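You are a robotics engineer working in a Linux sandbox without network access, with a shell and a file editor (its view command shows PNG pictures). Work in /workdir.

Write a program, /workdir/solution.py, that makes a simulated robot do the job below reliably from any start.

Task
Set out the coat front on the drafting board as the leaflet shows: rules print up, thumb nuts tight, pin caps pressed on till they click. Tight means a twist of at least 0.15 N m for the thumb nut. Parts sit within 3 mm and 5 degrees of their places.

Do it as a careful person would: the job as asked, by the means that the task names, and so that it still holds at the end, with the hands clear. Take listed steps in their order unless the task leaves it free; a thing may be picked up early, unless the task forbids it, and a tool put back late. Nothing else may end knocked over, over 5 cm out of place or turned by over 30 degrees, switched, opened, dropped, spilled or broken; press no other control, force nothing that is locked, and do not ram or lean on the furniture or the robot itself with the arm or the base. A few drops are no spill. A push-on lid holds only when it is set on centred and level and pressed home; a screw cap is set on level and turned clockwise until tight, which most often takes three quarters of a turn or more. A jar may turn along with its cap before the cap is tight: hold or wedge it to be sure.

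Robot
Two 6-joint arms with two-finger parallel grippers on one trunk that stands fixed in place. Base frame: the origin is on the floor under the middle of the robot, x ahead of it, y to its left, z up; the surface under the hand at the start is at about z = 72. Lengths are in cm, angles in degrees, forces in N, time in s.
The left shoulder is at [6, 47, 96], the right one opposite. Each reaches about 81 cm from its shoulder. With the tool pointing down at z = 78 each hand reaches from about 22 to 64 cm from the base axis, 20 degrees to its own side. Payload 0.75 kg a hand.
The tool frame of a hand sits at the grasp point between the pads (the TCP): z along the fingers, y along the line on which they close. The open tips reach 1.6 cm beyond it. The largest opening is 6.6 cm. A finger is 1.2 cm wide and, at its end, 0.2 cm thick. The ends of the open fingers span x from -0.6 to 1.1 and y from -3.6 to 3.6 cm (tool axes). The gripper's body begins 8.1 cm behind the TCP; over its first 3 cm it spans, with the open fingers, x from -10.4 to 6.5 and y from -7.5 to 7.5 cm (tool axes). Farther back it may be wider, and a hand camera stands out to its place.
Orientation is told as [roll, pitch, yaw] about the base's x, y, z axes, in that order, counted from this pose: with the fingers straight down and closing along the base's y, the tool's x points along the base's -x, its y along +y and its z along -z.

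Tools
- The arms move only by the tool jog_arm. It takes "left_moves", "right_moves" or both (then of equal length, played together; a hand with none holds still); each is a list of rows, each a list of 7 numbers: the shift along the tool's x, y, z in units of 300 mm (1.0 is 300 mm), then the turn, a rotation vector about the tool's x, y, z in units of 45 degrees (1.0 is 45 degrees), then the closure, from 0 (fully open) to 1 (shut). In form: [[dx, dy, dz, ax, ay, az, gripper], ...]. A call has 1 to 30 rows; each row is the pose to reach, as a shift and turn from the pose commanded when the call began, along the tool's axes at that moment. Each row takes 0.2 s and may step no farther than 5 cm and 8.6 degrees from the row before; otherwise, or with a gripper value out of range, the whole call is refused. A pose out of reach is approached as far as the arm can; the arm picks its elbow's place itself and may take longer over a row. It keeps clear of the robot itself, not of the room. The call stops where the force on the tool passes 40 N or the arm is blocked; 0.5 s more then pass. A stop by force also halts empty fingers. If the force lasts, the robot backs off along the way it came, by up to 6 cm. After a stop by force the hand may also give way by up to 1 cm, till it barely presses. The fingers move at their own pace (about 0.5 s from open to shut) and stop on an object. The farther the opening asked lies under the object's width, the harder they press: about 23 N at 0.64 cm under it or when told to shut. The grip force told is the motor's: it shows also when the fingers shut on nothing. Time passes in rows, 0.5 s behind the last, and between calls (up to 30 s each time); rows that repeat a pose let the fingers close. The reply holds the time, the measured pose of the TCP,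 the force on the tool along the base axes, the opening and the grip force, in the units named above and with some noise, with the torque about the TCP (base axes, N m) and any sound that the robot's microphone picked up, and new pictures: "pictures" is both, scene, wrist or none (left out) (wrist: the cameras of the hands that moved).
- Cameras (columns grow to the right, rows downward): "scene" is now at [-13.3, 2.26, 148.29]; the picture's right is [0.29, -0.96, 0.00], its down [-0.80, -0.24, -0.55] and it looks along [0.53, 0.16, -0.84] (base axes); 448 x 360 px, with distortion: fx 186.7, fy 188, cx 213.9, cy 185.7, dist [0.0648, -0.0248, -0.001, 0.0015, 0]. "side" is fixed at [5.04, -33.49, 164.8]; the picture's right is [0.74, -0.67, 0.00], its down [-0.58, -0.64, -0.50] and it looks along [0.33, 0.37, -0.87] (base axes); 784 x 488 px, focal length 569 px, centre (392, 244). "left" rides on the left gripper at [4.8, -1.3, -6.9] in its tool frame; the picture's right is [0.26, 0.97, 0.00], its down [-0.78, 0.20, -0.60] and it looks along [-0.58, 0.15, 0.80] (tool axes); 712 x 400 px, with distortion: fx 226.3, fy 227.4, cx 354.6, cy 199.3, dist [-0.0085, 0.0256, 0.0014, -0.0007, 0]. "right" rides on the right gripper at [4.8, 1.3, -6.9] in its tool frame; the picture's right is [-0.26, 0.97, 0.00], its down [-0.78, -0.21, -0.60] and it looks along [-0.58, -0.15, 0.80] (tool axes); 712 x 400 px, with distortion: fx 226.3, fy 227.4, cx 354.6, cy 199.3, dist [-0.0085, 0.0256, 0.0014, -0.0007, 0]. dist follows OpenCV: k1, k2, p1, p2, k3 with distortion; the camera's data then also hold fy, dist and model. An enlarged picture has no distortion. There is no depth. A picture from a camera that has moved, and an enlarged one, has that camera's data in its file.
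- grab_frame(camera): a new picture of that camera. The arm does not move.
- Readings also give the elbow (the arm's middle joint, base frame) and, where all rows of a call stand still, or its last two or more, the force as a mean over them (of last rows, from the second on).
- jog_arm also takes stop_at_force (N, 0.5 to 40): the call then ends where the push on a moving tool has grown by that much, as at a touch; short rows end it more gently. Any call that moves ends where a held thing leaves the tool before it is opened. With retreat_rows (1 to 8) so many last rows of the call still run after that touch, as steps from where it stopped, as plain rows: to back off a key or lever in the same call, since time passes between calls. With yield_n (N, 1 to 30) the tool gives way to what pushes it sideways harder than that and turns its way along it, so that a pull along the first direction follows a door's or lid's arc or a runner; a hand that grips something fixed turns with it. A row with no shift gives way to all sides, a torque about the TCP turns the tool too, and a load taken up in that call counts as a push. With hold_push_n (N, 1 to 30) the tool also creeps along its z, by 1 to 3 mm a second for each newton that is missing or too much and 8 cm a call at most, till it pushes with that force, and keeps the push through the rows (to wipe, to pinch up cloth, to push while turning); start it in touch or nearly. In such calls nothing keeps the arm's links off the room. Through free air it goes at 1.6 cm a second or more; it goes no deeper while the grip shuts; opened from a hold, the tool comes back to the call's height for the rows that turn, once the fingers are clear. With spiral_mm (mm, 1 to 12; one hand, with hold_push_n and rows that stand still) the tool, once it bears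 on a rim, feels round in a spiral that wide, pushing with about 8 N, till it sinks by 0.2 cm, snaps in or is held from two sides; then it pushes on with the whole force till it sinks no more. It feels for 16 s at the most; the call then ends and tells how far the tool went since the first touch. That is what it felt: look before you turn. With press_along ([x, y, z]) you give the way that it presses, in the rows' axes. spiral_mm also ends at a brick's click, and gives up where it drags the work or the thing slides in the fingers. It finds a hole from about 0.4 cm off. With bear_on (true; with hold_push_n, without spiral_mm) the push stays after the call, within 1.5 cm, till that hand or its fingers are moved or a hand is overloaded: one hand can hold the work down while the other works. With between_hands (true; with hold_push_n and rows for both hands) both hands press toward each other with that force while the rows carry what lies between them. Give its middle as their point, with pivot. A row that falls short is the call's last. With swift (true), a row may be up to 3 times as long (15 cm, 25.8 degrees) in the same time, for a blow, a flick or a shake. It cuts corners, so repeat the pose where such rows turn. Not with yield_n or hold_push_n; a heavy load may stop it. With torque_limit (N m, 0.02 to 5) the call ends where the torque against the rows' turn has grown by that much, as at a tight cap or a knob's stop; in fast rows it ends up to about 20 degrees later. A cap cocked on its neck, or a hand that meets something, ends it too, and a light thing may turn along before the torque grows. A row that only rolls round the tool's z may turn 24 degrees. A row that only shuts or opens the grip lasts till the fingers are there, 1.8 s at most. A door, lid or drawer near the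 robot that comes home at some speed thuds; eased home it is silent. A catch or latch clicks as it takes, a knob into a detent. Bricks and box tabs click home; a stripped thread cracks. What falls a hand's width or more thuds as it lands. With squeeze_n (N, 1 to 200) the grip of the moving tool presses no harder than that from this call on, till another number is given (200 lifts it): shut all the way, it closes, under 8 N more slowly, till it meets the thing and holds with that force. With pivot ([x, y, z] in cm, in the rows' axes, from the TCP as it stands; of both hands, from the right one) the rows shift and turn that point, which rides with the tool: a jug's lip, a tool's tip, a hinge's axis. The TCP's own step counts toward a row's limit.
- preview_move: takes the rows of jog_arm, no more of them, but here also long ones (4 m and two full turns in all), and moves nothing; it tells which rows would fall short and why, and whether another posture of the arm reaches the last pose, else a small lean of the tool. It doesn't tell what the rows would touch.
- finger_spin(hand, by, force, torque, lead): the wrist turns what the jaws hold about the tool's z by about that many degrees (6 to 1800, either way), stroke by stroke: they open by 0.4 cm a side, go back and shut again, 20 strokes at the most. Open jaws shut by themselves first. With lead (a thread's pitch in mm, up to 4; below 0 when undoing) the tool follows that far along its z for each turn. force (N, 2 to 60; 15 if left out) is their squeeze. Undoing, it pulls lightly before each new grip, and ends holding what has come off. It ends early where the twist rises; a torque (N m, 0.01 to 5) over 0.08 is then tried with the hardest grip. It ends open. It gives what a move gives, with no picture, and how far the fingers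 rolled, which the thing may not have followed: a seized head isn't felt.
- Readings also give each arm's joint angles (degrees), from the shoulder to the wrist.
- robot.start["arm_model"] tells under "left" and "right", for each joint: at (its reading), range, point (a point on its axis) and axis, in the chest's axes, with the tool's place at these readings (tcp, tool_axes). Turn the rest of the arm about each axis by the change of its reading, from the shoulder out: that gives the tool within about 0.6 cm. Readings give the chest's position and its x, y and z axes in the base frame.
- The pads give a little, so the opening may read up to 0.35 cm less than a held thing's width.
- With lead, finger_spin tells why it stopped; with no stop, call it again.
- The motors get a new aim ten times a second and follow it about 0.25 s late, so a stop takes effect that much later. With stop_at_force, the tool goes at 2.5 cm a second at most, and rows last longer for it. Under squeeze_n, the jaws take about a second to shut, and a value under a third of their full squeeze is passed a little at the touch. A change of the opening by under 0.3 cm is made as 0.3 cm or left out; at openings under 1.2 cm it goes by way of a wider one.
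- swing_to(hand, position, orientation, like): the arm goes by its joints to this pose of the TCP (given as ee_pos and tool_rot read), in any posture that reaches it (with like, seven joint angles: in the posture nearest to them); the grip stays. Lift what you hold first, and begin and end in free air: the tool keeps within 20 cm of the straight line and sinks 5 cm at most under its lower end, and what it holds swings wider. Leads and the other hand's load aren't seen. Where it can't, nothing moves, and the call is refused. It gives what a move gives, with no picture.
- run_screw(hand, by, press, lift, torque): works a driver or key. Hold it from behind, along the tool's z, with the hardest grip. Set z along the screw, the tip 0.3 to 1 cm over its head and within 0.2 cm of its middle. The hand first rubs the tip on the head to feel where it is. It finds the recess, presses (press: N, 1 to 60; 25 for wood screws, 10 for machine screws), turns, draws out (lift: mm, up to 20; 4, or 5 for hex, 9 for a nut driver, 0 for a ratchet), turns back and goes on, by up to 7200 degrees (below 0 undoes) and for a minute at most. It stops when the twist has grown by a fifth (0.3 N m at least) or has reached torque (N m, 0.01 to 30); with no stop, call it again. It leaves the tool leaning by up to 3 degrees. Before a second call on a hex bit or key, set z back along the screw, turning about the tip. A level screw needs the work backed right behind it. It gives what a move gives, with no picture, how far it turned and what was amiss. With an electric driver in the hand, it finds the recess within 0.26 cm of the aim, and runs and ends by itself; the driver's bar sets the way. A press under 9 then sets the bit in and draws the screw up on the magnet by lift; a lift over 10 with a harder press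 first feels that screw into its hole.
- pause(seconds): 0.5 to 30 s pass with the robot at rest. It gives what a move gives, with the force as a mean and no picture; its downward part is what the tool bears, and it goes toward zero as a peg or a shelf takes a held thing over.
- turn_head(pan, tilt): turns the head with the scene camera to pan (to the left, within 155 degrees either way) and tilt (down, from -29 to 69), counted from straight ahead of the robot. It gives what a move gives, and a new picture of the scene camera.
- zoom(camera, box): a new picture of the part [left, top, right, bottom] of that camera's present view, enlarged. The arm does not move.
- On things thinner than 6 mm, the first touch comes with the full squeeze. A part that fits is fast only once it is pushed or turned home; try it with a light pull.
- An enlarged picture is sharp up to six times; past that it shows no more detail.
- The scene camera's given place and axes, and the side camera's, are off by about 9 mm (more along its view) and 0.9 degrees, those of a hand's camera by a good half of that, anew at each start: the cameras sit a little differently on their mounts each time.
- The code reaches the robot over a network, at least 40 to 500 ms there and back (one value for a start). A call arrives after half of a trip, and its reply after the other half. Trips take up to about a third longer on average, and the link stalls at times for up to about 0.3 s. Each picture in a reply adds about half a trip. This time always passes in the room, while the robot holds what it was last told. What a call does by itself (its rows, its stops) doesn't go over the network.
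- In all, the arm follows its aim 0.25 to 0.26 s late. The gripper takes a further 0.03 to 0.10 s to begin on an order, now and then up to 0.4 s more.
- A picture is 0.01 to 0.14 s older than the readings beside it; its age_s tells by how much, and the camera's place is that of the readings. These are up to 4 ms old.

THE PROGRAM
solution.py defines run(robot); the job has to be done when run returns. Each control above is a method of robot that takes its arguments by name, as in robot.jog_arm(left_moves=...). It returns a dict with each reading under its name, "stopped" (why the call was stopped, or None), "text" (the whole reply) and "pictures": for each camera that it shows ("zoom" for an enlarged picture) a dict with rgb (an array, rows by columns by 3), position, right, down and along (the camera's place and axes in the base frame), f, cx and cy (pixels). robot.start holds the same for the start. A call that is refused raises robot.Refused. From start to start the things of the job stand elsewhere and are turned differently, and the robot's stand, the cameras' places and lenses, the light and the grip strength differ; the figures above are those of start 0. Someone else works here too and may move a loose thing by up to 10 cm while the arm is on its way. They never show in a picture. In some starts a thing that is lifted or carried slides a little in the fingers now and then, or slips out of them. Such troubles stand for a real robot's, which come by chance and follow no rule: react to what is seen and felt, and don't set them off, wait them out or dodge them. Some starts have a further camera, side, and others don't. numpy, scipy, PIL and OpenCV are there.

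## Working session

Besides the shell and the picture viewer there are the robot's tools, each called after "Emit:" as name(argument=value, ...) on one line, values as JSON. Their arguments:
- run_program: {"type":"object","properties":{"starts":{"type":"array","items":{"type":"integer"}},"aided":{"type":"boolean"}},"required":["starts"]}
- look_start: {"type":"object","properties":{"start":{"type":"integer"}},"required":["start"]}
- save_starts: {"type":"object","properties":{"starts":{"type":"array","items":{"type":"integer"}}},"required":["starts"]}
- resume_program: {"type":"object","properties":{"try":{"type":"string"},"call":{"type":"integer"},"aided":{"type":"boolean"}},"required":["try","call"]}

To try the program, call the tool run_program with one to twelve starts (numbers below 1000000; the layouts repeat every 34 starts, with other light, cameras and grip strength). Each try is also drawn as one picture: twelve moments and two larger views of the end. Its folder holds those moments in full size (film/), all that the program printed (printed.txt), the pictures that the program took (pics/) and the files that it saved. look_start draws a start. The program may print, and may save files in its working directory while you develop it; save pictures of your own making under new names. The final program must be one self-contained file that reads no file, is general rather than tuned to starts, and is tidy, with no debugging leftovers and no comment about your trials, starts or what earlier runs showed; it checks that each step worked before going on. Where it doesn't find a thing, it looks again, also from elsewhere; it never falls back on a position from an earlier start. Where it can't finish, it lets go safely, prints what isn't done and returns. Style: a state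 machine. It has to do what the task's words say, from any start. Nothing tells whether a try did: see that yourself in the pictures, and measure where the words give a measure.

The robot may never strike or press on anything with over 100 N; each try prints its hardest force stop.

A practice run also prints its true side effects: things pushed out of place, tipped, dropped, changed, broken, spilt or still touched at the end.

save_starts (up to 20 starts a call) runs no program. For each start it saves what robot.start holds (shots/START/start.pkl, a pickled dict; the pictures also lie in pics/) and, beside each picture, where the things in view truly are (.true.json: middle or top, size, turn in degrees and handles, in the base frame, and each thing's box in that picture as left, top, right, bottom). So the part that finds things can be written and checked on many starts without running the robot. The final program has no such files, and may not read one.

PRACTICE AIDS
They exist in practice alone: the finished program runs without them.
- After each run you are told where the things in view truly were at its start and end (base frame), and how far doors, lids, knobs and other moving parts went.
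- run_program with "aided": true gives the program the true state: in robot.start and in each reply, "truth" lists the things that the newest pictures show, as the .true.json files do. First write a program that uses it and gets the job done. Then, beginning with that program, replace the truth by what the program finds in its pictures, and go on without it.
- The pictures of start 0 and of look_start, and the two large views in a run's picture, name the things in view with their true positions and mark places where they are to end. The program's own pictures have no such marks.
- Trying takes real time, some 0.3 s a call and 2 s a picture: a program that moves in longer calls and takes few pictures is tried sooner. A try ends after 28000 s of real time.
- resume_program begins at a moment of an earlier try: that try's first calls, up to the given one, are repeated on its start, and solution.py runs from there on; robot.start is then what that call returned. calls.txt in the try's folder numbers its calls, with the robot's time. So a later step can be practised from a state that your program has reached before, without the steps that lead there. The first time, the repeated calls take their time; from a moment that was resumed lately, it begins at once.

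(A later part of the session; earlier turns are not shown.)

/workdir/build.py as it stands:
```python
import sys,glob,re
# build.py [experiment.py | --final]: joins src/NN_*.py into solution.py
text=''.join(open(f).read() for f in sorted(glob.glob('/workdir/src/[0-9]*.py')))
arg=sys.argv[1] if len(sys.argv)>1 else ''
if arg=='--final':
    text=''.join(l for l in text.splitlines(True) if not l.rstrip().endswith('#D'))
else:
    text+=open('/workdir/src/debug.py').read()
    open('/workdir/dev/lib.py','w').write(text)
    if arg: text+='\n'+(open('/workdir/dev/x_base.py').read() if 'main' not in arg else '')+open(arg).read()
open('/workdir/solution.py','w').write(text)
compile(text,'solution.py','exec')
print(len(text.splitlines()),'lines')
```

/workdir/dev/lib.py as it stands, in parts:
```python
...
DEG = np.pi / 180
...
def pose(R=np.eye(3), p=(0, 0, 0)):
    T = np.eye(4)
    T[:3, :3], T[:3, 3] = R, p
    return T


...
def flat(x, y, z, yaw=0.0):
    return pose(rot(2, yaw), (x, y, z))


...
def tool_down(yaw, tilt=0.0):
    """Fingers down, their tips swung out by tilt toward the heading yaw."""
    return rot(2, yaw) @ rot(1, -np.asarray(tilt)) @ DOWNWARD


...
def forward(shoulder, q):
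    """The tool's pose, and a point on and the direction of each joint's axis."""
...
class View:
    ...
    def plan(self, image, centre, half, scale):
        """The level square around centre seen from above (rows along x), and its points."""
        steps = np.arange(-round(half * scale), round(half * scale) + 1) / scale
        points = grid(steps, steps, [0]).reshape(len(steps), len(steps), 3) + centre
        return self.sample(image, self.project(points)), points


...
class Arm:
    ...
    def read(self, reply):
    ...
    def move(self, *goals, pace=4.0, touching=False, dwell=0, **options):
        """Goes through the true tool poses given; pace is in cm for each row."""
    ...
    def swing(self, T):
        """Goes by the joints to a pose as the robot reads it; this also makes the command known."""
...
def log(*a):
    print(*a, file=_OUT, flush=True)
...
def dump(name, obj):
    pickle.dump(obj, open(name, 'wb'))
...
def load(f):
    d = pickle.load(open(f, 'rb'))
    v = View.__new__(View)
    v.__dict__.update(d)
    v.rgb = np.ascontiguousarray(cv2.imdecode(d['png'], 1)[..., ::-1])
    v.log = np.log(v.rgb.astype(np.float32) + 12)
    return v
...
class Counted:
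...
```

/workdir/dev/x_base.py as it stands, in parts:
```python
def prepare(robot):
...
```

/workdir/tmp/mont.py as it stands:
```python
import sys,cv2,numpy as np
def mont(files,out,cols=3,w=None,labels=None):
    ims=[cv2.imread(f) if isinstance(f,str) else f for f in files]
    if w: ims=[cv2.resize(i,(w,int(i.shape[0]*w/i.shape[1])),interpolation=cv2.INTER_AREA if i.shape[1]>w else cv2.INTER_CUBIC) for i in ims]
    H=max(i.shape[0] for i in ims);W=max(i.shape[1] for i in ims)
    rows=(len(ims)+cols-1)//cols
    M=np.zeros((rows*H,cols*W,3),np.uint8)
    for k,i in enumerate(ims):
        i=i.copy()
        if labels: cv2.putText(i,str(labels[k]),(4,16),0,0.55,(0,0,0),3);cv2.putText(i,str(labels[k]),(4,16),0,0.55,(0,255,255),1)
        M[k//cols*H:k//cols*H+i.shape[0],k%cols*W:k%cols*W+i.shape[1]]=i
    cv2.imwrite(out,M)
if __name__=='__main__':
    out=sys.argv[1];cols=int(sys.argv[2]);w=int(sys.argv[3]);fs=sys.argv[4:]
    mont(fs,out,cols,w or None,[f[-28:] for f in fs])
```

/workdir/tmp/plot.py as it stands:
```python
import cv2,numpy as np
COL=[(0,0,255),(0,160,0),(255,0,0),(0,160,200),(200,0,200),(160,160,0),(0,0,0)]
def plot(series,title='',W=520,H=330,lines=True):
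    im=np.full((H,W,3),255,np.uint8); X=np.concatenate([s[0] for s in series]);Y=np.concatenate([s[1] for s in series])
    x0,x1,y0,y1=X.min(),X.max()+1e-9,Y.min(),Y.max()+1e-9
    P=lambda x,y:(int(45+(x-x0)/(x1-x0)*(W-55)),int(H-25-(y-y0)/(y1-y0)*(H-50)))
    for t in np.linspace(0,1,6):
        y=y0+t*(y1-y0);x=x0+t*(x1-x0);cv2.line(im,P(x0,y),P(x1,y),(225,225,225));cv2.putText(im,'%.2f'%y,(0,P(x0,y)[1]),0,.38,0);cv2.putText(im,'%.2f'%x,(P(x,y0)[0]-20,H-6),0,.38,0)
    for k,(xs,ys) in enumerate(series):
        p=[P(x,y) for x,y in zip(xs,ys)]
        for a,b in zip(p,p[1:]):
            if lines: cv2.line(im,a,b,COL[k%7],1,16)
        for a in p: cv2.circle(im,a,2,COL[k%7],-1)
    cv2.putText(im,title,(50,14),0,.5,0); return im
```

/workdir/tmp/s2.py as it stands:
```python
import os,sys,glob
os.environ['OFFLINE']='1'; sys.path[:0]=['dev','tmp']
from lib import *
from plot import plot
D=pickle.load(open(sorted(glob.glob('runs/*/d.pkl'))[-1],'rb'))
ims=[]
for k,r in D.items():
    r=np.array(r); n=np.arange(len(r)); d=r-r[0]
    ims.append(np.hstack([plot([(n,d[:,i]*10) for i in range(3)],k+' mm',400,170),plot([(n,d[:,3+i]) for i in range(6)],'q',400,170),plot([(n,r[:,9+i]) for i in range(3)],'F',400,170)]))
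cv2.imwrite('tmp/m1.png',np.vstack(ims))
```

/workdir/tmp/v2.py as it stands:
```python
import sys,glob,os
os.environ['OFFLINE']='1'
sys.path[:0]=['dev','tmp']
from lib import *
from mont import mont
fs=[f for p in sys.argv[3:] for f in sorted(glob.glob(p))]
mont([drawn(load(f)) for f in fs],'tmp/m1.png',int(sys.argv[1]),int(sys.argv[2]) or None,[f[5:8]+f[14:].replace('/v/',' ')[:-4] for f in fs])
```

```bash
cd /workdir; cut -c1-190 runs/023_start0/out.txt | grep -v -E ' (far|near) |^(down|shut|lifted) '
```

```text
restore (np.float64(0.0), '/workdir/runs/015_start0/ck/index.txt', 45)
hold (np.float64(6.295070951619859), -2, 0, 0, array([37.38, 37.69, 58.08, 58.18]))
3 lifted 108 0.98 0.98 hold change [-0.05 -0.27 -1.47 -0.42 -0.55 -0.03] board 0 0 [0. 0. 0. 0. 0. 0.]
4 over 100 0.96 0.96 hold change [ 0.44 -0.01  0.6   0.51  1.32  0.52] board 77 76 [-0.05  0.08 -0.09 -0.03 -0.08  0.01]
hover 2 [[-0.54 -0.   -1.06]
 [-0.35 -0.02 -1.03]
 [-0.01 -0.05 -0.98]
 [ 0.4  -0.09 -0.91]]
  z 2.30 [ 0.02 -0.21  0.56] worst 0.28 [-5.4  3.8  3.1] None
  z 2.05 [ 2.82 -0.5   2.03] worst 3.06 [-14.2  11.7   1.3] None
  z 1.80 [ 2.74 -1.59  3.2 ] worst 3.32 [ 0.6 -0.1  4.5] None
  z 1.55 [ 2.64 -1.59  5.7 ] worst 3.23 [-7.9  6.4  5.7] None
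  z 1.30 [ 2.73 -1.51  8.18] worst 3.27 [-2.   3.   8.9] None
5 down 99 0.98 0.98 hold change [-0.12  0.08  0.61  0.29 -0.16 -0.15] board 71 68 [-0.11  0.17 -0.25 -0.01 -0.03  0.  ]
6 placed 198 0.39 moved [-1.62 -0.5  -1.41 -0.3  -0.25  0.23] at [49.81 10.79 73.86]
([50.7, 11.2, 74.2], 85.0, 180)
hold (np.float64(6.750474123532682), -2, 0, 0, array([37.9 , 38.21, 48.16, 48.28]))
9 lifted 111 0.96 0.96 hold change [ 0.25  0.35 -1.61 -0.15 -0.37 -0.01] board 0 0 [0. 0. 0. 0. 0. 0.]
10 over 84 0.96 0.96 hold change [-0.15  0.49  0.76  0.08  1.1   0.44] board 51 51 [ 0.44  0.35 -0.03 -0.06  0.24  0.03]
hover 7 [[-0.35  0.71 -0.94]
 [-0.3   0.71 -0.94]
 [-0.2   0.7  -0.93]
 [-0.09  0.69 -0.93]]
  z 2.30 [ 0.95 -0.27  0.16] worst 1.46 [-5.8  8.2  2.1] None
  z 2.05 [ 0.57  0.33 -0.  ] worst 0.89 [-1.   1.   2.4] None
  z 1.80 [ 0.54 -0.76  0.38] worst 1.27 [-7.8  8.5  2.7] None
  z 1.55 [ 0.5  -0.39  0.79] worst 1.22 [0.8 1.2 3.8] None
  z 1.30 [-0.3  -0.37  1.2 ] worst 0.50 [-0.2 -1.1  3.1] None
  z 1.05 [-0.22  0.03  0.92] worst 0.23 [-0.2 -1.3  3.1] None
  z 0.80 [-0.33 -0.22  1.92] worst 0.60 [-0.3 -1.   3.4] None
  z 0.55 [-0.36  0.06  0.62] worst 0.58 [ 1.3 -1.6  3.9] None
  z 0.30 [ 0.43 -0.53  1.1 ] worst 0.73 [-3.6  3.2  2.3] None
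  z 0.05 [ 0.52 -0.48  2.01] worst 0.76 [-6.8  7.5  4.8] None
  z -0.30 [ 0.63 -0.5   5.42] worst 0.93 [ 0.6  0.1 10.4] None
11 down 101 0.93 0.93 hold change [ 0.32 -0.32  0.71  0.5   1.79  0.19] board 48 45 [ 0.44 -0.41 -0.22  0.05  0.23 -0.06]
12 placed 195 0.92 moved [ 1.19 -0.05  0.8  -0.64  0.44  0.18] at [37.15 12.01 74.08]
[]
hold (np.float64(2.9105198882985266), -2, 0, 0, array([50.74, 50.97, 57.13, 57.27]))
15 lifted 128 0.93 0.93 hold change [ 0.33  1.72 -0.49 -0.47  0.63 -0.9 ] board 10 10 [-0.04 -0.51 -0.59  0.06 -0.05  0.04]
16 over 129 0.88 0.88 hold change [-0.49 -0.49 -0.09 -0.26 -0.27  0.07] board 38 38 [-0.14  0.   -0.22 -0.02 -0.03  0.02]
hover 4 [[ 0.12 -0.46 -1.26]
 [ 0.13 -0.3  -1.19]]
  z 1.30 [1.81 1.72 0.99] worst 2.53 [5.4 7.2 0.9] None
  z 1.05 [0.45 0.85 1.56] worst 1.02 [-6.2 -9.5  2.4] None
  z 0.80 [0.15 0.58 2.04] worst 0.98 [-10.6 -13.6   2.2] None
  z 0.55 [-0.01  0.25  2.71] worst 0.29 [ -8.2 -11.7   2.8] None
  z 0.30 [0.36 0.62 1.49] worst 0.78 [-12.8 -16.8   3.1] None
  z 0.05 [ 0.    0.14 -0.02] worst 0.60 [1.9 3.2 2.3] None
  z -0.30 [0.33 0.38 2.82] worst 0.51 [-5.4 -9.3  3.3] None
17 down 128 0.92 0.92 hold change [-0.98  0.06  0.84 -0.18 -0.11  0.13] board 36 36 [-0.19  0.04 -0.44  0.03 -0.   -0.01]
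18 placed 140 0.95 moved [ 0.2   0.42 -1.35 -0.24 -0.97 -0.04] at [42.35 -1.48 74.37]
([41.3, -0.8, 74.7], -5.0, 0)
hold (np.float64(20.54029886097125), -3, 0, 15, array([51.48, 51.64, 58.87, 58.96]))
21 lifted 59 0.41 0.41 hold change [-0.37  0.44 -0.56 -0.02 -0.57 -0.59] board 54 50 [-0.   -0.05  0.39  0.04  0.08  0.02]
22 over 58 0.00 0.00 hold change [-0.04 -0.03 -0.01 -0.   -0.01  0.04] board 67 67 [ 0.18  0.29 -0.07 -0.02 -0.07  0.01]
hover 7 [[-0.09 -0.35 -0.05]
 [-0.13 -0.75  0.23]]
  z 1.80 [0.33 2.05 2.97] worst 2.35 [-5.3 -8.   2. ] None
  z 1.55 [0.25 0.6  1.29] worst 0.86 [1.2 4.4 2.8] None
  z 1.30 [0.11 0.09 2.49] worst 0.27 [-3.6 -9.4  2.6] None
  z 1.05 [-0.79 -2.45 -3.38] worst 2.75 [ -9.5 -19.2   2.5] None
  z 0.80 [-0.24  2.66  0.68] worst 3.05 [-1.8 -2.5  0.8] None
  z 0.55 [-0.18  0.41 -1.05] worst 0.85 [3.3 7.  2. ] None
  z 0.30 [0.75 2.11 2.9 ] worst 2.25 [-0.8 -1.2  1.3] None
  z 0.05 [-0.24  0.16 -0.4 ] worst 0.34 [0.6 1.8 0.2] None
  z -0.30 [0.14 1.44 2.87] worst 1.51 [ -8.7 -18.3   3.6] None
23 down 59 0.00 0.00 hold change [ 0.12 -0.1   0.04  0.    0.04  0.04] board 42 42 [-0.02 -0.06 -0.32 -0.04 -0.02  0.  ]
24 placed 130 0.00 moved [-0.02 -0.03 -0.49  0.02  0.05 -0.01] at [42.82  3.86 74.45]
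([50.5, -11.1, 73.8], 1.0, 0)
== checkpoint call 152 t 320.1 rules
27 lifted 43 0.33 0.14 hold change [-1.   -1.97 -0.06  0.09 -1.24  0.23] board 31 31 [-0.02 -0.02  0.42 -0.09  0.02  0.07]
28 over 39 0.49 0.28 hold change [-0.87 -0.07 -0.69  1.05 -1.48 -9.36] board 71 70 [-0.07  0.53  0.06 -0.01 -0.01  0.04]
hover 9 [[ 0.17 -0.92 -2.83]]
  z 0.80 [-0.58 -0.58  1.16] worst 0.82 [2.2 2.3 2.2] None
  z 0.55 [-0.99 -0.3   2.18] worst 1.03 [ -6.7 -14.5   2.4] None
  z 0.30 [1.17 3.08 4.55] worst 3.29 [-1.3 -1.3  3. ] None
  z 0.05 [-1.23 -1.05  1.18] worst 1.62 [ -6.4 -10.    4.3] None
  z -0.30 [-0.73 -0.19  4.59] worst 0.75 [-5.8 -9.2  5.4] None
([39.6, -11.0, 73.5], 88.0, 0)
== checkpoint call 179 t 351.8 nut on
turn 0 30 [ 0.35  1.52  1.42  0.38 -0.04 -0.03] [ 6.5 11.4 -3.3] [-0.04, 0.09, 0.1] 0.0 lead5 0.37 None None
turn 0 60 [ 0.89  0.42  1.29  0.33 -0.27  0.07] [ 8.1  8.6 -4.8] [0.09, 0.03, 0.1] 0.0 lead5 0.40 None None
turn 0 90 [ 2.2   0.69  1.31  0.21 -0.24 -0.09] [ 9.7 13.1 -3. ] [-0.05, 0.14, 0.11] 0.0 lead5 0.29 None None
turn 0 120 [ 2.12  0.55  1.42  0.3  -0.27  0.4 ] [ 7.8 12.8 -2.9] [-0.14, 0.11, 0.07] 0.0 lead5 0.83 None None
turn 0 150 [ 1.83  0.19  1.44  0.05 -0.12  0.06] [ -5.4 -11.    3.6] [-0.02, 0.09, 0.06] 0.0 lead5 0.47 None None
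turn 0 180 [ 1.39  0.96  1.46  0.22 -0.08  0.17] [ -6.4 -14.7   4.7] [0.12, 0.03, 0.13] 0.0 lead5 0.60 None None
open [35.75 -0.9  77.45] ([39.6, -11.0, 73.5], 88.0, 0)
turn 1 30 [-1.13  0.82  1.6  -0.11  0.04  0.1 ] [ 9.3 14.  -4.5] [-0.15, 0.01, 0.19] 0.0 lead5 0.44 None None
turn 1 60 [ 0.87 -2.03  1.   -0.15  0.14  0.01] [ 5.6 11.1 -3.8] [-0.12, 0.04, 0.14] 0.0 lead5 0.76 None None
turn 1 90 [-0.36 -0.26  1.21 -0.21  0.02  0.13] [ 9.  14.  -5.3] [-0.09, 0.09, 0.1] 0.0 lead5 0.55 None None
turn 1 120 [-1.75  0.06  1.22  0.1  -0.14  0.29] [ 8.7 13.4 -4.2] [-0.04, 0.08, 0.11] 0.0 lead5 0.59 None None
turn 1 150 [-1.   -0.64  1.31 -0.18 -0.32  0.03] [ -5.9 -11.2   3.6] [-0.05, 0.13, 0.11] 0.0 lead5 0.15 None None
turn 1 180 [-0.8  -0.78  1.66  0.1   0.1   0.15] [ -5.6 -12.3   2.8] [0.07, -0.03, 0.1] 0.0 lead5 0.75 None None
open [35.58 -0.96 77.49] ([39.6, -11.0, 73.5], 88.0, 0)
turn 2 30 [-0.34 -0.04  1.31 -0.02  0.08  0.19] [ 9.3 14.6 -5.1] [-0.14, -0.03, 0.19] 0.0 lead5 0.68 None None
turn 2 60 [-0.19  0.41  1.38  0.03 -0.16  0.19] [ 9.2 12.6 -3.4] [-0.17, 0.05, 0.12] 0.0 lead5 0.53 None None
turn 2 90 [-1.09  0.25  1.23  0.09 -0.06  0.02] [ 8.4 13.5 -4.4] [-0.09, 0.07, 0.12] 0.0 lead5 0.38 None None
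turn 2 120 [-0.18 -0.48  1.21 -0.03 -0.1   0.19] [ 9.2 12.5 -5.8] [-0.02, 0.1, 0.06] 0.0 lead5 0.59 None None
turn 2 150 [-0.91  0.53  2.46  0.14 -0.02  0.16] [ -4.9 -11.1   2.4] [0.06, 0.02, 0.16] 0.0 lead5 0.57 None None
turn 2 180 [-1.27  0.6   1.76  0.05  0.02  0.46] [-3.4 -6.2  1.7] [-0.07, -0.01, 0.15] 0.0 lead5 0.82 None None
open [35.57 -0.83 77.49] ([39.6, -11.0, 73.5], 88.0, 0)
turn 3 30 [-0.29  1.33  1.38  0.26 -0.23  0.37] [ 7.6 12.2 -4.5] [-0.09, 0.0, 0.17] 0.0 lead5 0.58 None None
turn 3 60 [ 0.98  0.41  2.11  0.25 -0.07  0.29] [ 9.3 15.4 -4.2] [-0.05, 0.1, 0.13] 0.0 lead5 0.78 None None
turn 3 90 [-0.94  0.99  1.95  0.16  0.03  0.43] [ 9.  14.1 -4.6] [-0.07, 0.08, 0.11] 0.0 lead5 0.74 None None
turn 3 120 [-1.54  0.65  1.63  0.01  0.04  0.21] [ 9.5 15.2 -5. ] [-0.1, 0.1, 0.11] 0.0 lead5 0.41 None None
turn 3 150 [ 0.27  0.52  2.64  0.15 -0.23  0.36] [ -6.4 -12.6   2.8] [0.14, 0.03, 0.09] 0.0 lead5 0.59 None None
turn 3 180 [0.72 2.02 2.76 0.06 0.03 0.38] [ -6.4 -14.2   2. ] [0.13, 0.0, 0.11] 0.0 lead5 0.75 None None
open [35.63 -0.86 77.62] ([39.6, -11.0, 73.5], 88.0, 0)
turn 4 30 [-0.01  1.07  2.8   0.03 -0.    0.1 ] [ 5.9 10.  -4.3] [0.16, -0.03, 0.08] 0.0 lead5 0.38 None None
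turn 4 60 [ 1.14 -0.02  2.19 -0.04 -0.07  0.61] [ 9.  15.  -4.4] [-0.1, 0.01, 0.17] 0.0 lead5 0.99 None None
turn 4 90 [ 0.63 -0.17  1.81  0.05 -0.14  0.22] [ 8.4 13.4 -5.3] [-0.04, 0.1, 0.11] 0.0 lead5 0.55 None None
turn 4 120 [ 0.73  0.18  3.32  0.12 -0.14  0.41] [ 9.3 13.5 -4.6] [-0.07, 0.12, 0.11] 0.0 lead5 0.77 None None
turn 4 150 [ 0.55  0.69  3.44  0.05 -0.22  0.46] [ -6.1 -12.1   2.4] [0.08, -0.06, 0.15] 0.0 lead5 0.68 None None
turn 4 180 [-0.66  0.57  3.95 -0.   -0.06  0.37] [ -6.4 -13.4   2.5] [0.12, 0.0, 0.13] 0.0 lead5 0.58 None None
open [35.52 -0.91 77.71] ([39.6, -11.0, 73.5], 88.0, 0)
turn 5 30 [0.94 0.   3.52 0.08 0.13 0.3 ] [ 9.7 16.2 -5.3] [-0.13, 0.01, 0.19] 0.0 lead5 0.84 None None
turn 5 60 [ 0.56 -0.18  2.79  0.04 -0.06  0.  ] [ 9.4 14.3 -5. ] [-0.1, 0.05, 0.11] 0.0 lead5 0.38 None None
turn 5 90 [-0.08 -0.29  3.03 -0.06  0.05  0.44] [ 7.3  9.3 -4. ] [-0.09, 0.07, 0.12] 0.0 lead5 0.81 None None
turn 5 120 [ 0.44 -0.5   3.04  0.11  0.09  0.22] [ 4.3  6.3 -4.5] [0.02, -0.02, 0.1] 0.0 lead5 0.75 None None
turn 5 150 [ 2.99  1.42  2.64  0.44 -0.43  0.08] [2.4 2.9 1.5] [-0.12, 0.1, 0.1] 0.0 lead5 0.46 None None
turn 5 180 [ 0.57  0.2   4.54  0.08 -0.11  0.28] [ -6.7 -13.2   2. ] [0.09, 0.0, 0.05] 0.0 lead5 0.60 None None
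open [35.63 -0.96 77.81] ([39.6, -11.0, 73.5], 88.0, 0)
turn 6 30 [-0.71  0.13  2.97 -0.28 -0.06  0.21] [ 9.2 15.6 -4.5] [-0.12, 0.0, 0.16] 0.0 lead5 0.15 None None
turn 6 60 [ 1.09 -1.74  3.39 -0.16  0.04  0.02] [ 8.7 15.  -5.1] [-0.12, 0.03, 0.17] 0.0 lead5 0.37 None None
turn 6 90 [ 0.41 -1.09  3.72 -0.05  0.04  0.54] [ 9.6 14.  -4.7] [-0.09, 0.1, 0.11] 0.0 lead5 0.87 None None
turn 6 120 [ 0.93 -1.19  4.24  0.12  0.08  0.42] [ 8.5 13.6 -5.4] [-0.12, 0.06, 0.1] 0.0 lead5 0.91 None None
turn 6 150 [ 0.84 -0.27  4.44 -0.14 -0.01  0.26] [ -6.1 -12.2   2.8] [0.07, 0.06, 0.1] 0.0 lead5 0.50 None None
turn 6 180 [ 0.71 -0.31  4.83 -0.21 -0.04  0.47] [ -5.9 -13.2   3.2] [0.1, 0.02, 0.11] 0.0 lead5 0.64 None None
open [35.53 -0.94 77.77] ([39.6, -11.0, 73.5], 88.0, 0)
turn 7 30 [-0.23 -0.21  5.72 -0.19  0.22  0.13] [ 9.3 15.4 -3.7] [-0.1, -0.03, 0.15] 0.0 lead5 0.42 None None
turn 7 60 [ 0.41 -0.8   4.07 -0.25 -0.05  0.32] [10.2 14.7 -4.7] [-0.15, -0.01, 0.17] 0.0 lead5 0.51 None None
turn 7 90 [-0.15 -0.61  3.59 -0.01 -0.23  0.21] [ 9.  13.8 -5.2] [-0.09, 0.08, 0.07] 0.0 lead5 0.34 None None
turn 7 120 [-0.28 -0.91  4.97 -0.29 -0.23  0.3 ] [ 7.5 11.8 -4.8] [-0.08, -0.06, 0.18] 0.0 lead5 0.28 None None
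turn 7 150 [ 0.86 -1.    5.24  0.06 -0.02  0.17] [ -4.8 -10.2   2.4] [0.07, -0.02, 0.13] 0.0 lead5 0.58 None None
turn 7 180 [ 0.58 -0.39  4.54 -0.17  0.05  0.17] [ -7.  -13.1   2.2] [0.11, 0.01, 0.13] 0.0 lead5 0.49 None None
open [35.53 -1.   77.8 ] ([39.6, -11.0, 73.5], 88.0, 0)
turn 8 30 [ 0.07 -0.23  3.38 -0.19 -0.01  0.21] [ 9.2 14.5 -4.9] [-0.05, 0.08, 0.13] 0.0 lead5 0.33 None None
turn 8 60 [ 1.36 -1.77  3.96 -0.15 -0.16  0.41] [ 9.6 13.5 -5.1] [-0.08, 0.11, 0.1] 0.0 lead5 0.66 None None
turn 8 90 [ 0.46 -2.05  4.12 -0.24  0.15  0.15] [ 6.5 10.4 -4.3] [0.03, 0.04, 0.11] 0.0 lead5 0.52 None None
turn 8 120 [-0.08 -1.26  4.18 -0.2  -0.19  0.39] [ 7.1 10.  -5. ] [0.01, 0.03, 0.07] 0.0 lead5 0.43 None None
turn 8 150 [ 0.32 -1.25  3.92 -0.34 -0.01  0.35] [ -6.5 -12.9   3.8] [0.18, 0.01, 0.1] 0.0 lead5 0.51 None None
turn 8 180 [-1.02 -1.46  4.63 -0.32  0.01  0.15] [ -7.5 -13.4   2.2] [0.12, 0.0, 0.09] 0.0 lead5 0.22 None None
open [35.66 -0.97 77.77] ([39.6, -11.0, 73.5], 88.0, 0)
turn 9 30 [ 0.67  0.    4.12 -0.19  0.21  0.23] [ 9.9 15.7 -4.1] [-0.11, 0.0, 0.14] 0.0 lead5 0.50 None None
turn 9 60 [ 1.22 -0.46  4.48 -0.14 -0.06  0.42] [ 9.6 14.4 -5.7] [-0.14, -0.02, 0.17] 0.0 lead5 0.63 None None
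turn 9 90 [-0.21 -0.95  3.94 -0.26  0.29  0.46] [ 8.7 14.4 -5. ] [-0.11, 0.05, 0.13] 0.0 lead5 0.78 None None
turn 9 120 [-0.06 -1.34  3.32  0.03  0.03  0.51] [ 8.  10.7 -4.8] [-0.03, 0.04, 0.11] 0.0 lead5 0.82 None None
turn 9 150 [ 0.27 -0.04  4.94 -0.34  0.1   0.36] [ -6.4 -13.3   2.1] [0.09, -0.01, 0.13] 0.0 lead5 0.53 None None
turn 9 180 [ 0.55 -0.66  4.34 -0.38  0.06  0.46] [ -6.4 -14.7   1.9] [0.1, 0.01, 0.14] 0.0 lead5 0.64 None None
open [35.63 -0.96 77.66] ([39.6, -11.0, 73.5], 88.0, 0)
turn 10 30 [ 0.61  0.09  3.57 -0.15 -0.1   0.11] [ 9.8 14.7 -4.5] [-0.14, -0.02, 0.14] 0.0 lead5 0.40 None None
turn 10 60 [ 0.54 -0.82  3.38 -0.06 -0.06  0.21] [ 8.7 14.4 -5.1] [-0.14, 0.05, 0.17] 0.0 lead5 0.64 None None
turn 10 90 [ 0.92 -0.07  3.31  0.05 -0.14  0.13] [ 9.7 12.9 -5. ] [-0.02, 0.07, 0.13] 0.0 lead5 0.53 None None
turn 10 120 [ 0.75 -1.47  3.7   0.02 -0.18  0.1 ] [ 9.4 13.6 -4.3] [-0.1, 0.09, 0.08] 0.0 lead5 0.51 None None
turn 10 150 [-0.8  -0.68  5.14 -0.15  0.09  0.06] [ -7.2 -13.2   2.6] [0.09, 0.03, 0.1] 0.0 lead5 0.43 None None
turn 10 180 [0.28 0.13 4.46 0.11 0.11 0.27] [ -6.6 -13.4   2.6] [0.11, 0.0, 0.1] 0.0 lead5 0.82 None None
open [35.63 -0.93 77.77] ([39.6, -11.0, 73.5], 88.0, 0)
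turn 11 30 [-0.08  0.31  3.81 -0.15  0.13  0.12] [ 9.6 14.8 -4.7] [-0.16, -0.05, 0.16] 0.0 lead5 0.44 None None
turn 11 60 [ 0.09 -0.21  4.9  -0.05  0.04  0.32] [ 9.9 13.9 -4.8] [-0.09, 0.06, 0.17] 0.0 lead5 0.70 None None
turn 11 90 [-0.35 -0.07  3.23  0.02 -0.01  0.43] [ 8.7 14.  -4.6] [-0.13, 0.09, 0.1] 0.0 lead5 0.78 None None
turn 11 120 [ 0.34 -0.64  4.43  0.03  0.04  0.42] [ 3.4  3.8 -3.8] [0.07, 0.01, 0.12] 0.0 lead5 0.90 None None
turn 11 150 [ 0.78 -0.49  5.72 -0.15 -0.11  0.16] [ -6.5 -13.1   2.5] [0.06, 0.03, 0.12] 0.0 lead5 0.47 None None
turn 11 180 [ 0.71  0.34  4.65 -0.09 -0.    0.17] [-3.6 -9.4  2.2] [-0.05, 0.07, 0.08] 0.0 lead5 0.55 None None
open [35.6  -1.   77.67] ([39.6, -11.0, 73.5], 88.0, 0)
turn 12 30 [-0.76  0.15  4.41 -0.01  0.08  0.2 ] [ 9.5 15.  -5. ] [-0.09, 0.02, 0.15] 0.0 lead5 0.62 None None
turn 12 60 [ 0.64 -0.99  5.21 -0.04  0.14  0.23] [ 9.  15.2 -4.7] [-0.12, 0.01, 0.17] 0.0 lead5 0.86 None None
turn 12 90 [ 0.25  0.15  4.41  0.13 -0.19  0.02] [ 8.1 14.  -4.9] [-0.05, 0.1, 0.12] 0.0 lead5 0.40 None None
turn 12 120 [ 0.12 -0.23  5.31  0.11 -0.13  0.11] [ 7.1 10.2 -5.2] [0.01, 0.05, 0.13] 0.0 lead5 0.53 None None
turn 12 150 [ 0.35 -0.75  5.15 -0.13  0.19  0.27] [ -5.6 -12.3   2.5] [0.14, -0.01, 0.11] 0.0 lead5 0.89 None None
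turn 12 180 [ 0.17 -1.2   5.84 -0.18  0.05  0.07] [ -6.7 -13.6   3.1] [0.14, 0.06, 0.13] 0.0 lead5 0.56 None None
open [35.58 -1.   77.83] ([39.6, -11.0, 73.5], 88.0, 0)
turn 13 30 [-0.23 -0.2   4.62 -0.2   0.21  0.12] [ 9.4 15.  -5.2] [-0.14, -0.03, 0.12] 0.0 lead5 0.66 None None
turn 13 60 [-0.51  0.09  4.2  -0.06  0.04  0.12] [10.  13.6 -4.6] [-0.09, 0.05, 0.08] 0.0 lead5 0.58 None None
turn 13 90 [-0.83  0.21  5.29  0.07 -0.27  0.12] [ 8.9 14.2 -5.5] [-0.09, 0.15, 0.1] 0.0 lead5 0.37 None None
turn 13 120 [ 0.37  0.17  4.71  0.14 -0.22 -0.09] [ 8.5 13.8 -5.2] [-0.07, 0.14, 0.1] 0.0 lead5 0.32 None None
turn 13 150 [-0.12  1.38  5.65  0.33 -0.22 -0.02] [-0.6 -4.6  2.1] [-0.06, 0.13, 0.1] 0.0 lead5 0.35 None None
turn 13 180 [-1.52 -0.24  4.95 -0.04  0.08  0.26] [ -6.6 -13.2   0.8] [0.13, 0.01, 0.11] 0.0 lead5 0.67 None None
open [35.57 -0.83 77.76] ([39.6, -11.0, 73.5], 88.0, 0)
29 nut 114 0.16 moved [-0.64  2.03 -9.4  -1.9  -0.41  0.05] at [35.79 -0.73 74.06]
== checkpoint call 368 t 672.4 nut
```

```bash
cd /workdir; grep -E ' (far|near) |^(down|shut|lifted) ' runs/023_start0/out.txt | sed -n 11,20p | cut -c1-200; python3 tmp/v2.py 3 520 'runs/023_start0/v/001[3459]*' 'runs/023_start0/v/002[01]*'
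cat > dev/x6.py <<'E'
def run(robot):
    robot = Counted(robot)
    S = prepare(robot); a = S['R']; a.read(robot.pause(seconds=.5))
    a.move(pose(tool_down(50 * DEG), (38, -2, 84))); robot.pause(seconds=20)
    D = {}
    def note(name, r):
        a.read(r); D.setdefault(name, []).append(np.r_[a.told[:3, 3], a.q / DEG, a.force, r['right_ft_torque']])
    def rec(name, rows, **o):
        note(name, robot.jog_arm(right_moves=[list(np.r_[x, np.zeros(7 - len(x))]) for x in rows], **o))
    for k in range(16): rec('roll 3', [[0, 0, 0, 0, 0, (-1) ** k * 3 / 45]])
    for k in range(16): rec('roll .2', [[0, 0, 0, 0, 0, (-1) ** k * .2 / 45]])
    for k in range(16): rec('roll 3 and back', [[0, 0, 0, 0, 0, 3 / 45], [0]])
    for k in range(16): rec('roll 3, back, 5 still', [[0, 0, 0, 0, 0, 3 / 45]] + [[0]] * 6)
    for k in range(16): rec('y .5', [[0, (-1) ** k * .05 / 30]])
    T = forward(a.shoulder, a.command)[0]
    for k in range(16): a.swing(T @ flat(0, 0, 0, (k % 2) * 3 * DEG)); note('swing roll', a.reply)
    q = a.command.copy()
    for k in range(16): a.swing(forward(a.shoulder, q + np.eye(6)[0] * k * .05 * DEG)[0]); note('swing q0', a.reply)
    log(a.reply['text'][:600], a.reply['time'])
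    dump('d.pkl', D)
E
python3 build.py dev/x6.py
```

```text
13 far 146 1.00 moved [ 1.78  0.45 -0.36 -0.14 -0.41  0.33] at [ 52.14 -21.65  73.46]
14 near 139 0.94 moved [ 0.07  0.1   0.03 -0.05  0.03  0.02] at [ 52.15 -21.64  73.47]
down t 265.9 tcp [ 50.13 -21.67  74.85] F [-1.2  0.  -3.3] Tq [-0.05, -0.01, 0.06] open 3.41 grip 0.1 None [-0.1  -0.28 -0.55  0.02 -0.09 -0.11]
shut t 267.2 tcp [ 50.24 -21.66  74.91] F [-3.8 -1.2  0.6] Tq [0.01, -0.03, -0.09] open 1.9 grip 22.9 None [ 1.01 -0.18  0.05  0.12 -0.19 -0.21]
lifted t 268.6 tcp [ 50.15 -21.69  79.8 ] F [-1.7 -0.1 -6.2] Tq [-0.02, -0.14, -0.05] open 1.9 grip 23.4 None
19 far 121 1.00 moved [ 2.31  0.72 -1.73  0.12 -0.72  0.4 ] at [ 52.22 -11.62  73.33]
20 near 143 0.95 moved [-0.69 -0.19  1.04 -0.11  0.06 -0.03] at [ 52.16 -11.64  73.43]
down t 295.1 tcp [ 48.98 -11.45  75.43] F [-3.5 -5.7 11. ] Tq [-0.03, 0.03, 0.13] open 3.48 grip 0.1 None [ 2.6   2.05  4.89  0.36 -0.45  0.26]
shut t 296.4 tcp [ 49.04 -11.64  75.45] F [-1.1 -2.3 12.2] Tq [-0.12, 0.04, 0.12] open 1.9 grip 22.9 None [ 3.17  0.15  5.07  0.16 -0.45 -0.1 ]
lifted t 298.2 tcp [ 48.77 -11.57  79.97] F [2.3 1.6 0.5] Tq [-0.11, 0.07, 0.05] open 0.0 grip 17.9 stopped in row 4 (right hand): the held thing left the tool; the commanded pose is now the measured 
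1153 lines
```

View /workdir/tmp/m1.png

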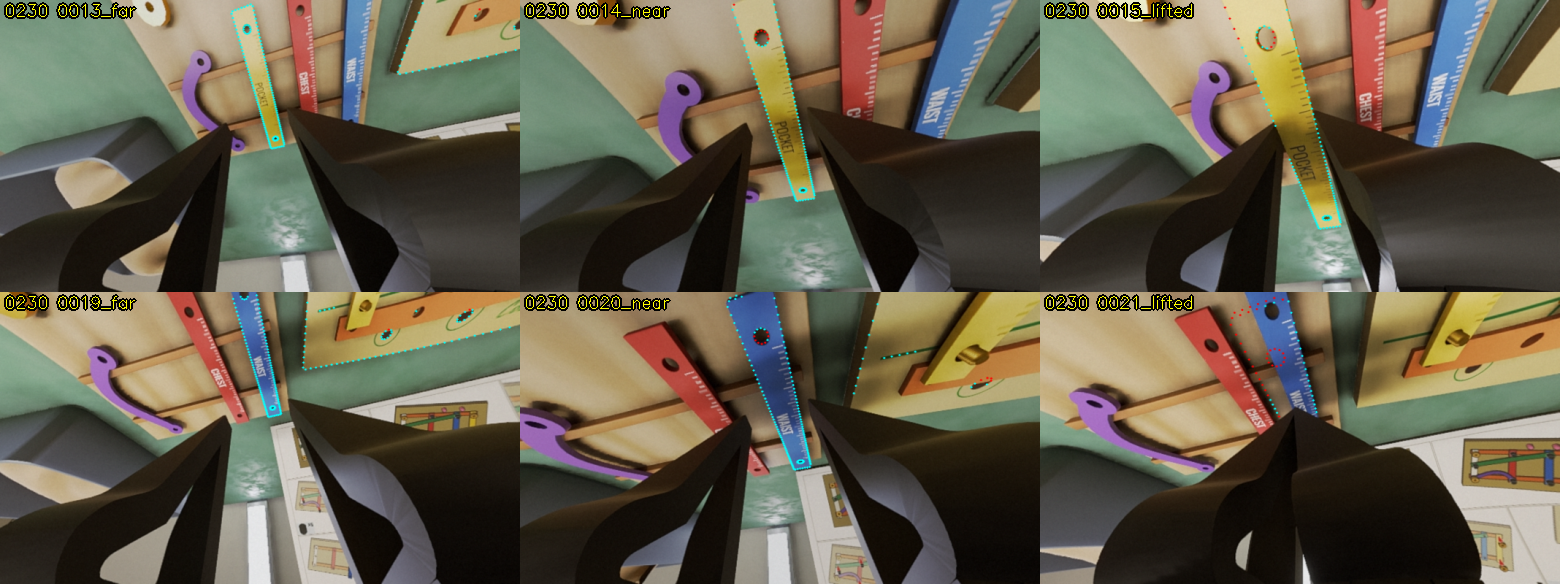

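Emit:
resume_program(try="015_start0", call=45)

```text
start 0: the program ran to its end; ended at 314 s after 115 calls; force stops 0; side effects: none; picture: runs/024_start0/film.png
truly, at the start (base frame, cm): drafting board middle [42.4, 11.6, 74.2], turned 85.0 degrees; long drafting rule middle [44.5, 51.7, 73.8], turned -2.0 degrees; long drafting rule middle [44.2, 46.5, 73.8], turned -2.0 degrees; top line rule middle [43.8, 36.1, 73.8], turned -2.0 degrees; chest line rule middle [51.0, -16.0, 73.8], turned 0.0 degrees; waist line rule middle [51.0, -11.0, 73.8], turned 0.0 degrees; pocket line rule middle [51.0, -21.0, 73.8], turned 0.0 degrees; lapel rule middle [44.0, 41.3, 73.8], turned -2.0 degrees; armhole template middle [51.6, -28.1, 73.8], turned 0.0 degrees; button peg middle [30.1, -31.7, 74.3], turned 168.0 degrees; button peg middle [27.5, -17.6, 73.5], turned 36.0 degrees; thumb nut middle [39.5, -11.5, 73.5], turned 90.0 degrees; thumb nut middle [39.5, -17.5, 73.5], turned 90.0 degrees; thumb nut middle [39.5, -23.5, 73.5], turned 90.0 degrees; thumb nut middle [40.9, -28.7, 73.5], turned -175.0 degrees; pin cap middle [34.8, -10.9, 73.6], turned 90.0 degrees
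truly, at the end (base frame, cm): drafting board middle [42.4, 11.6, 74.2], turned 85.0 degrees; long drafting rule middle [44.5, 51.7, 73.8], turned -2.0 degrees; long drafting rule middle [44.2, 46.5, 73.8], turned -2.0 degrees; top line rule middle [43.8, 36.1, 73.8], turned -2.0 degrees; chest line rule middle [51.0, -16.0, 73.8], turned 0.0 degrees; waist line rule middle [51.0, -11.0, 73.8], turned 0.0 degrees; pocket line rule middle [51.0, -21.0, 73.8], turned 0.0 degrees; lapel rule middle [44.0, 41.3, 73.8], turned -2.0 degrees; armhole template middle [51.6, -28.1, 73.8], turned 0.0 degrees; button peg middle [30.1, -31.7, 74.3], turned 168.0 degrees; button peg middle [27.5, -17.6, 73.5], turned 36.0 degrees; thumb nut middle [39.5, -11.5, 73.5], turned 90.0 degrees; thumb nut middle [39.5, -17.5, 73.5], turned 90.0 degrees; thumb nut middle [39.5, -23.5, 73.5], turned 90.0 degrees; thumb nut middle [40.9, -28.7, 73.5], turned -175.0 degrees; pin cap middle [34.8, -10.9, 73.6], turned 90.0 degrees
```

```bash
cd /workdir; python3 tmp/s2.py; cp tmp/m1.png tmp/m2.png
```

```text
(no output)
```

View /workdir/tmp/m2.png

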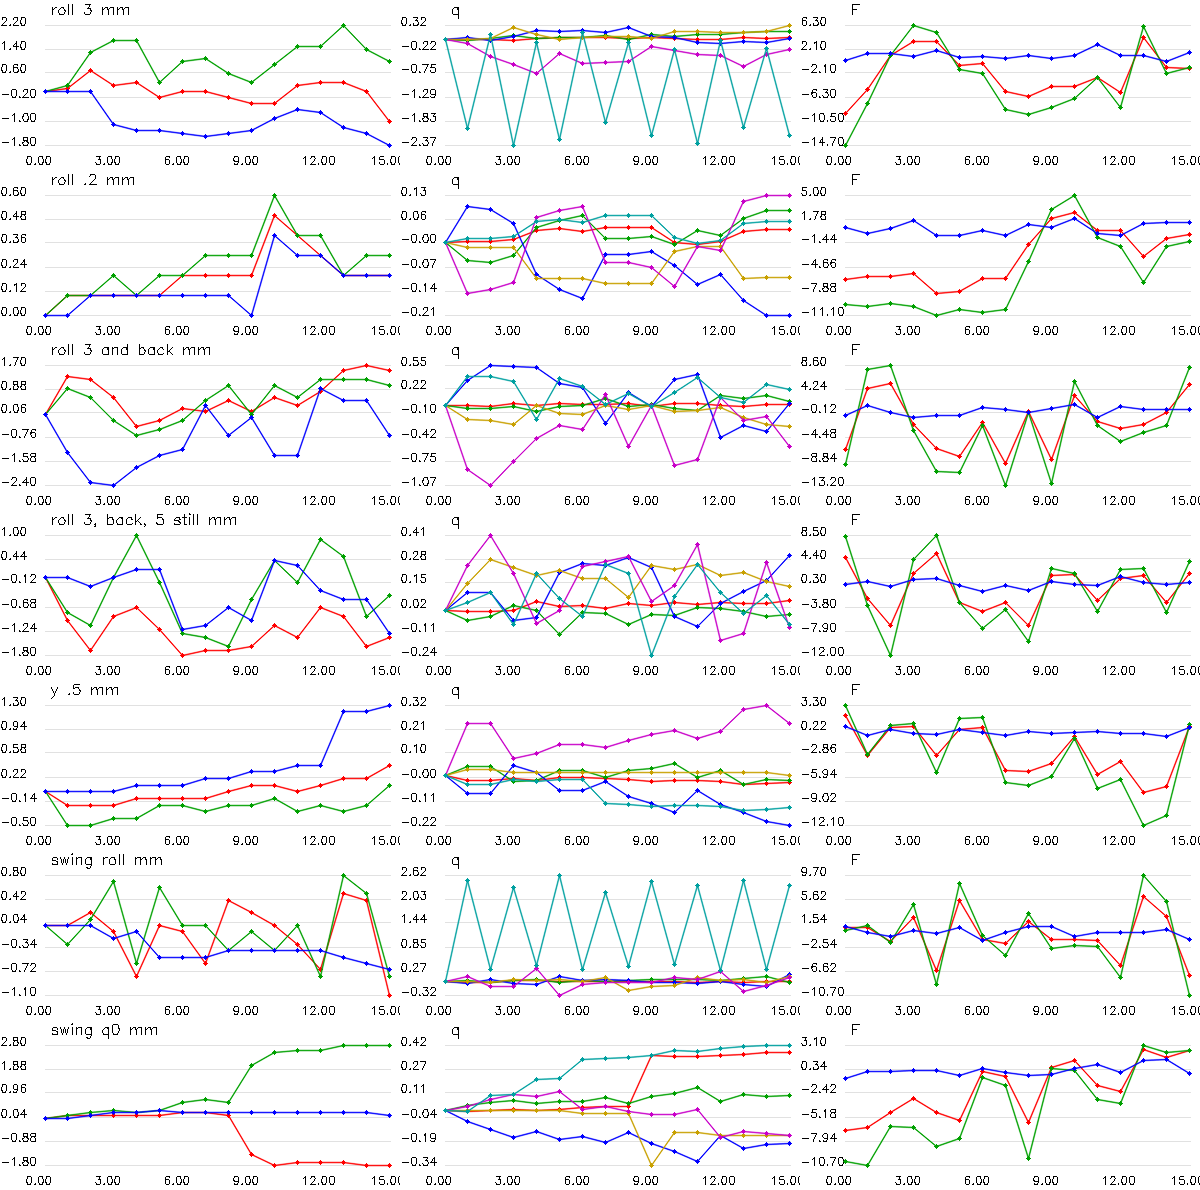

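```bash
cd /workdir; python3 - <<'E'
import os,sys
os.environ['OFFLINE']='1'; sys.path[:0]=['dev','tmp']
from lib import *
a=load('runs/023_start0/v/0020_near.pkl'); b=load('runs/023_start0/v/0021_lifted.pkl')
cv2.imwrite('tmp/m1.png',np.hstack([cv2.resize(v.rgb[:250,120:460,::-1],None,fx=2.2,fy=2.2,interpolation=cv2.INTER_CUBIC) for v in (a,b)]))
# plan view of rails
v=load('runs/023_start0/v/0019_far.pkl')
p,_=v.plan(v.rgb,np.array([52,-16,73.43]),12,20); cv2.imwrite('tmp/m2.png',p[::-1,::-1,::-1])
E
python3 tmp/lay.py 2>&1 | head -5 | cut -c1-300; cat tmp/lay.py | head -20
```

```text
        topS*  topF*  chS    chF    waS    waF    poS*   poF*   topM   peg1   peg2
 0   85  0/99   0/99   0/28   0/50   0/ 3   4/22   0/ 0  15/ 9   0/99   4/41  15/23   max 15
 1  -88 42/35  13/ 5  17/99   0/31   2/99   0/99   0/99   0/99  25/18   0/38   0/69   max 35
 2   -6  2/99  21/42   0/99   0/20   0/48   0/ 7   0/41   0/ 2  11/99   0/ 5   0/ 0   max 21
 3  -96 12/23   0/ 3   0/66   0/35   0/99   0/99   0/99   0/99   0/12   0/49   0/99   max 12
import json,glob,numpy as np
def layout(s):
    seen={}
    for f in sorted(glob.glob(f'/workdir/shots/{s}/pics/*.true.json')):
        for t in json.load(open(f))['things']: seen[(t['name'],tuple(t['centre']))]=t
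    return list(seen.values())
def need(p,side,z=77,lim=59.):
    d=np.hypot(p[0]-6,p[1]-47*side)
    for th in range(0,91):
        t=np.radians(th)
        if np.hypot(d-20*np.sin(t),z+20*np.cos(t)-96)<=lim: return th
    return 99
if __name__=='__main__':
  P=[(x,y) for x in (13.5,2.1,-7.1,-12.5) for y in (6.5,-6.5)]+[(13.5,-.4),(-2.5,-9.8),(-8.8,-9.8)]
  print('        topS*  topF*  chS    chF    waS    waF    poS*   poF*   topM   peg1   peg2')
  for s in range(34):
    b=[t for t in layout(s) if t['name']=='drafting board'][0]
    a=np.radians(b['yaw']);R=np.array([[np.cos(a),-np.sin(a)],[np.sin(a),np.cos(a)]])
    W=np.array(P)@R.T+b['centre'][:2]
    print('%2d %4d'%(s,b['yaw']),' '.join('%2d/%2d '%(need(w,1),need(w,-1)) for w in W),' max',max(min(need(w,1),need(w,-1)) for w in W))
```

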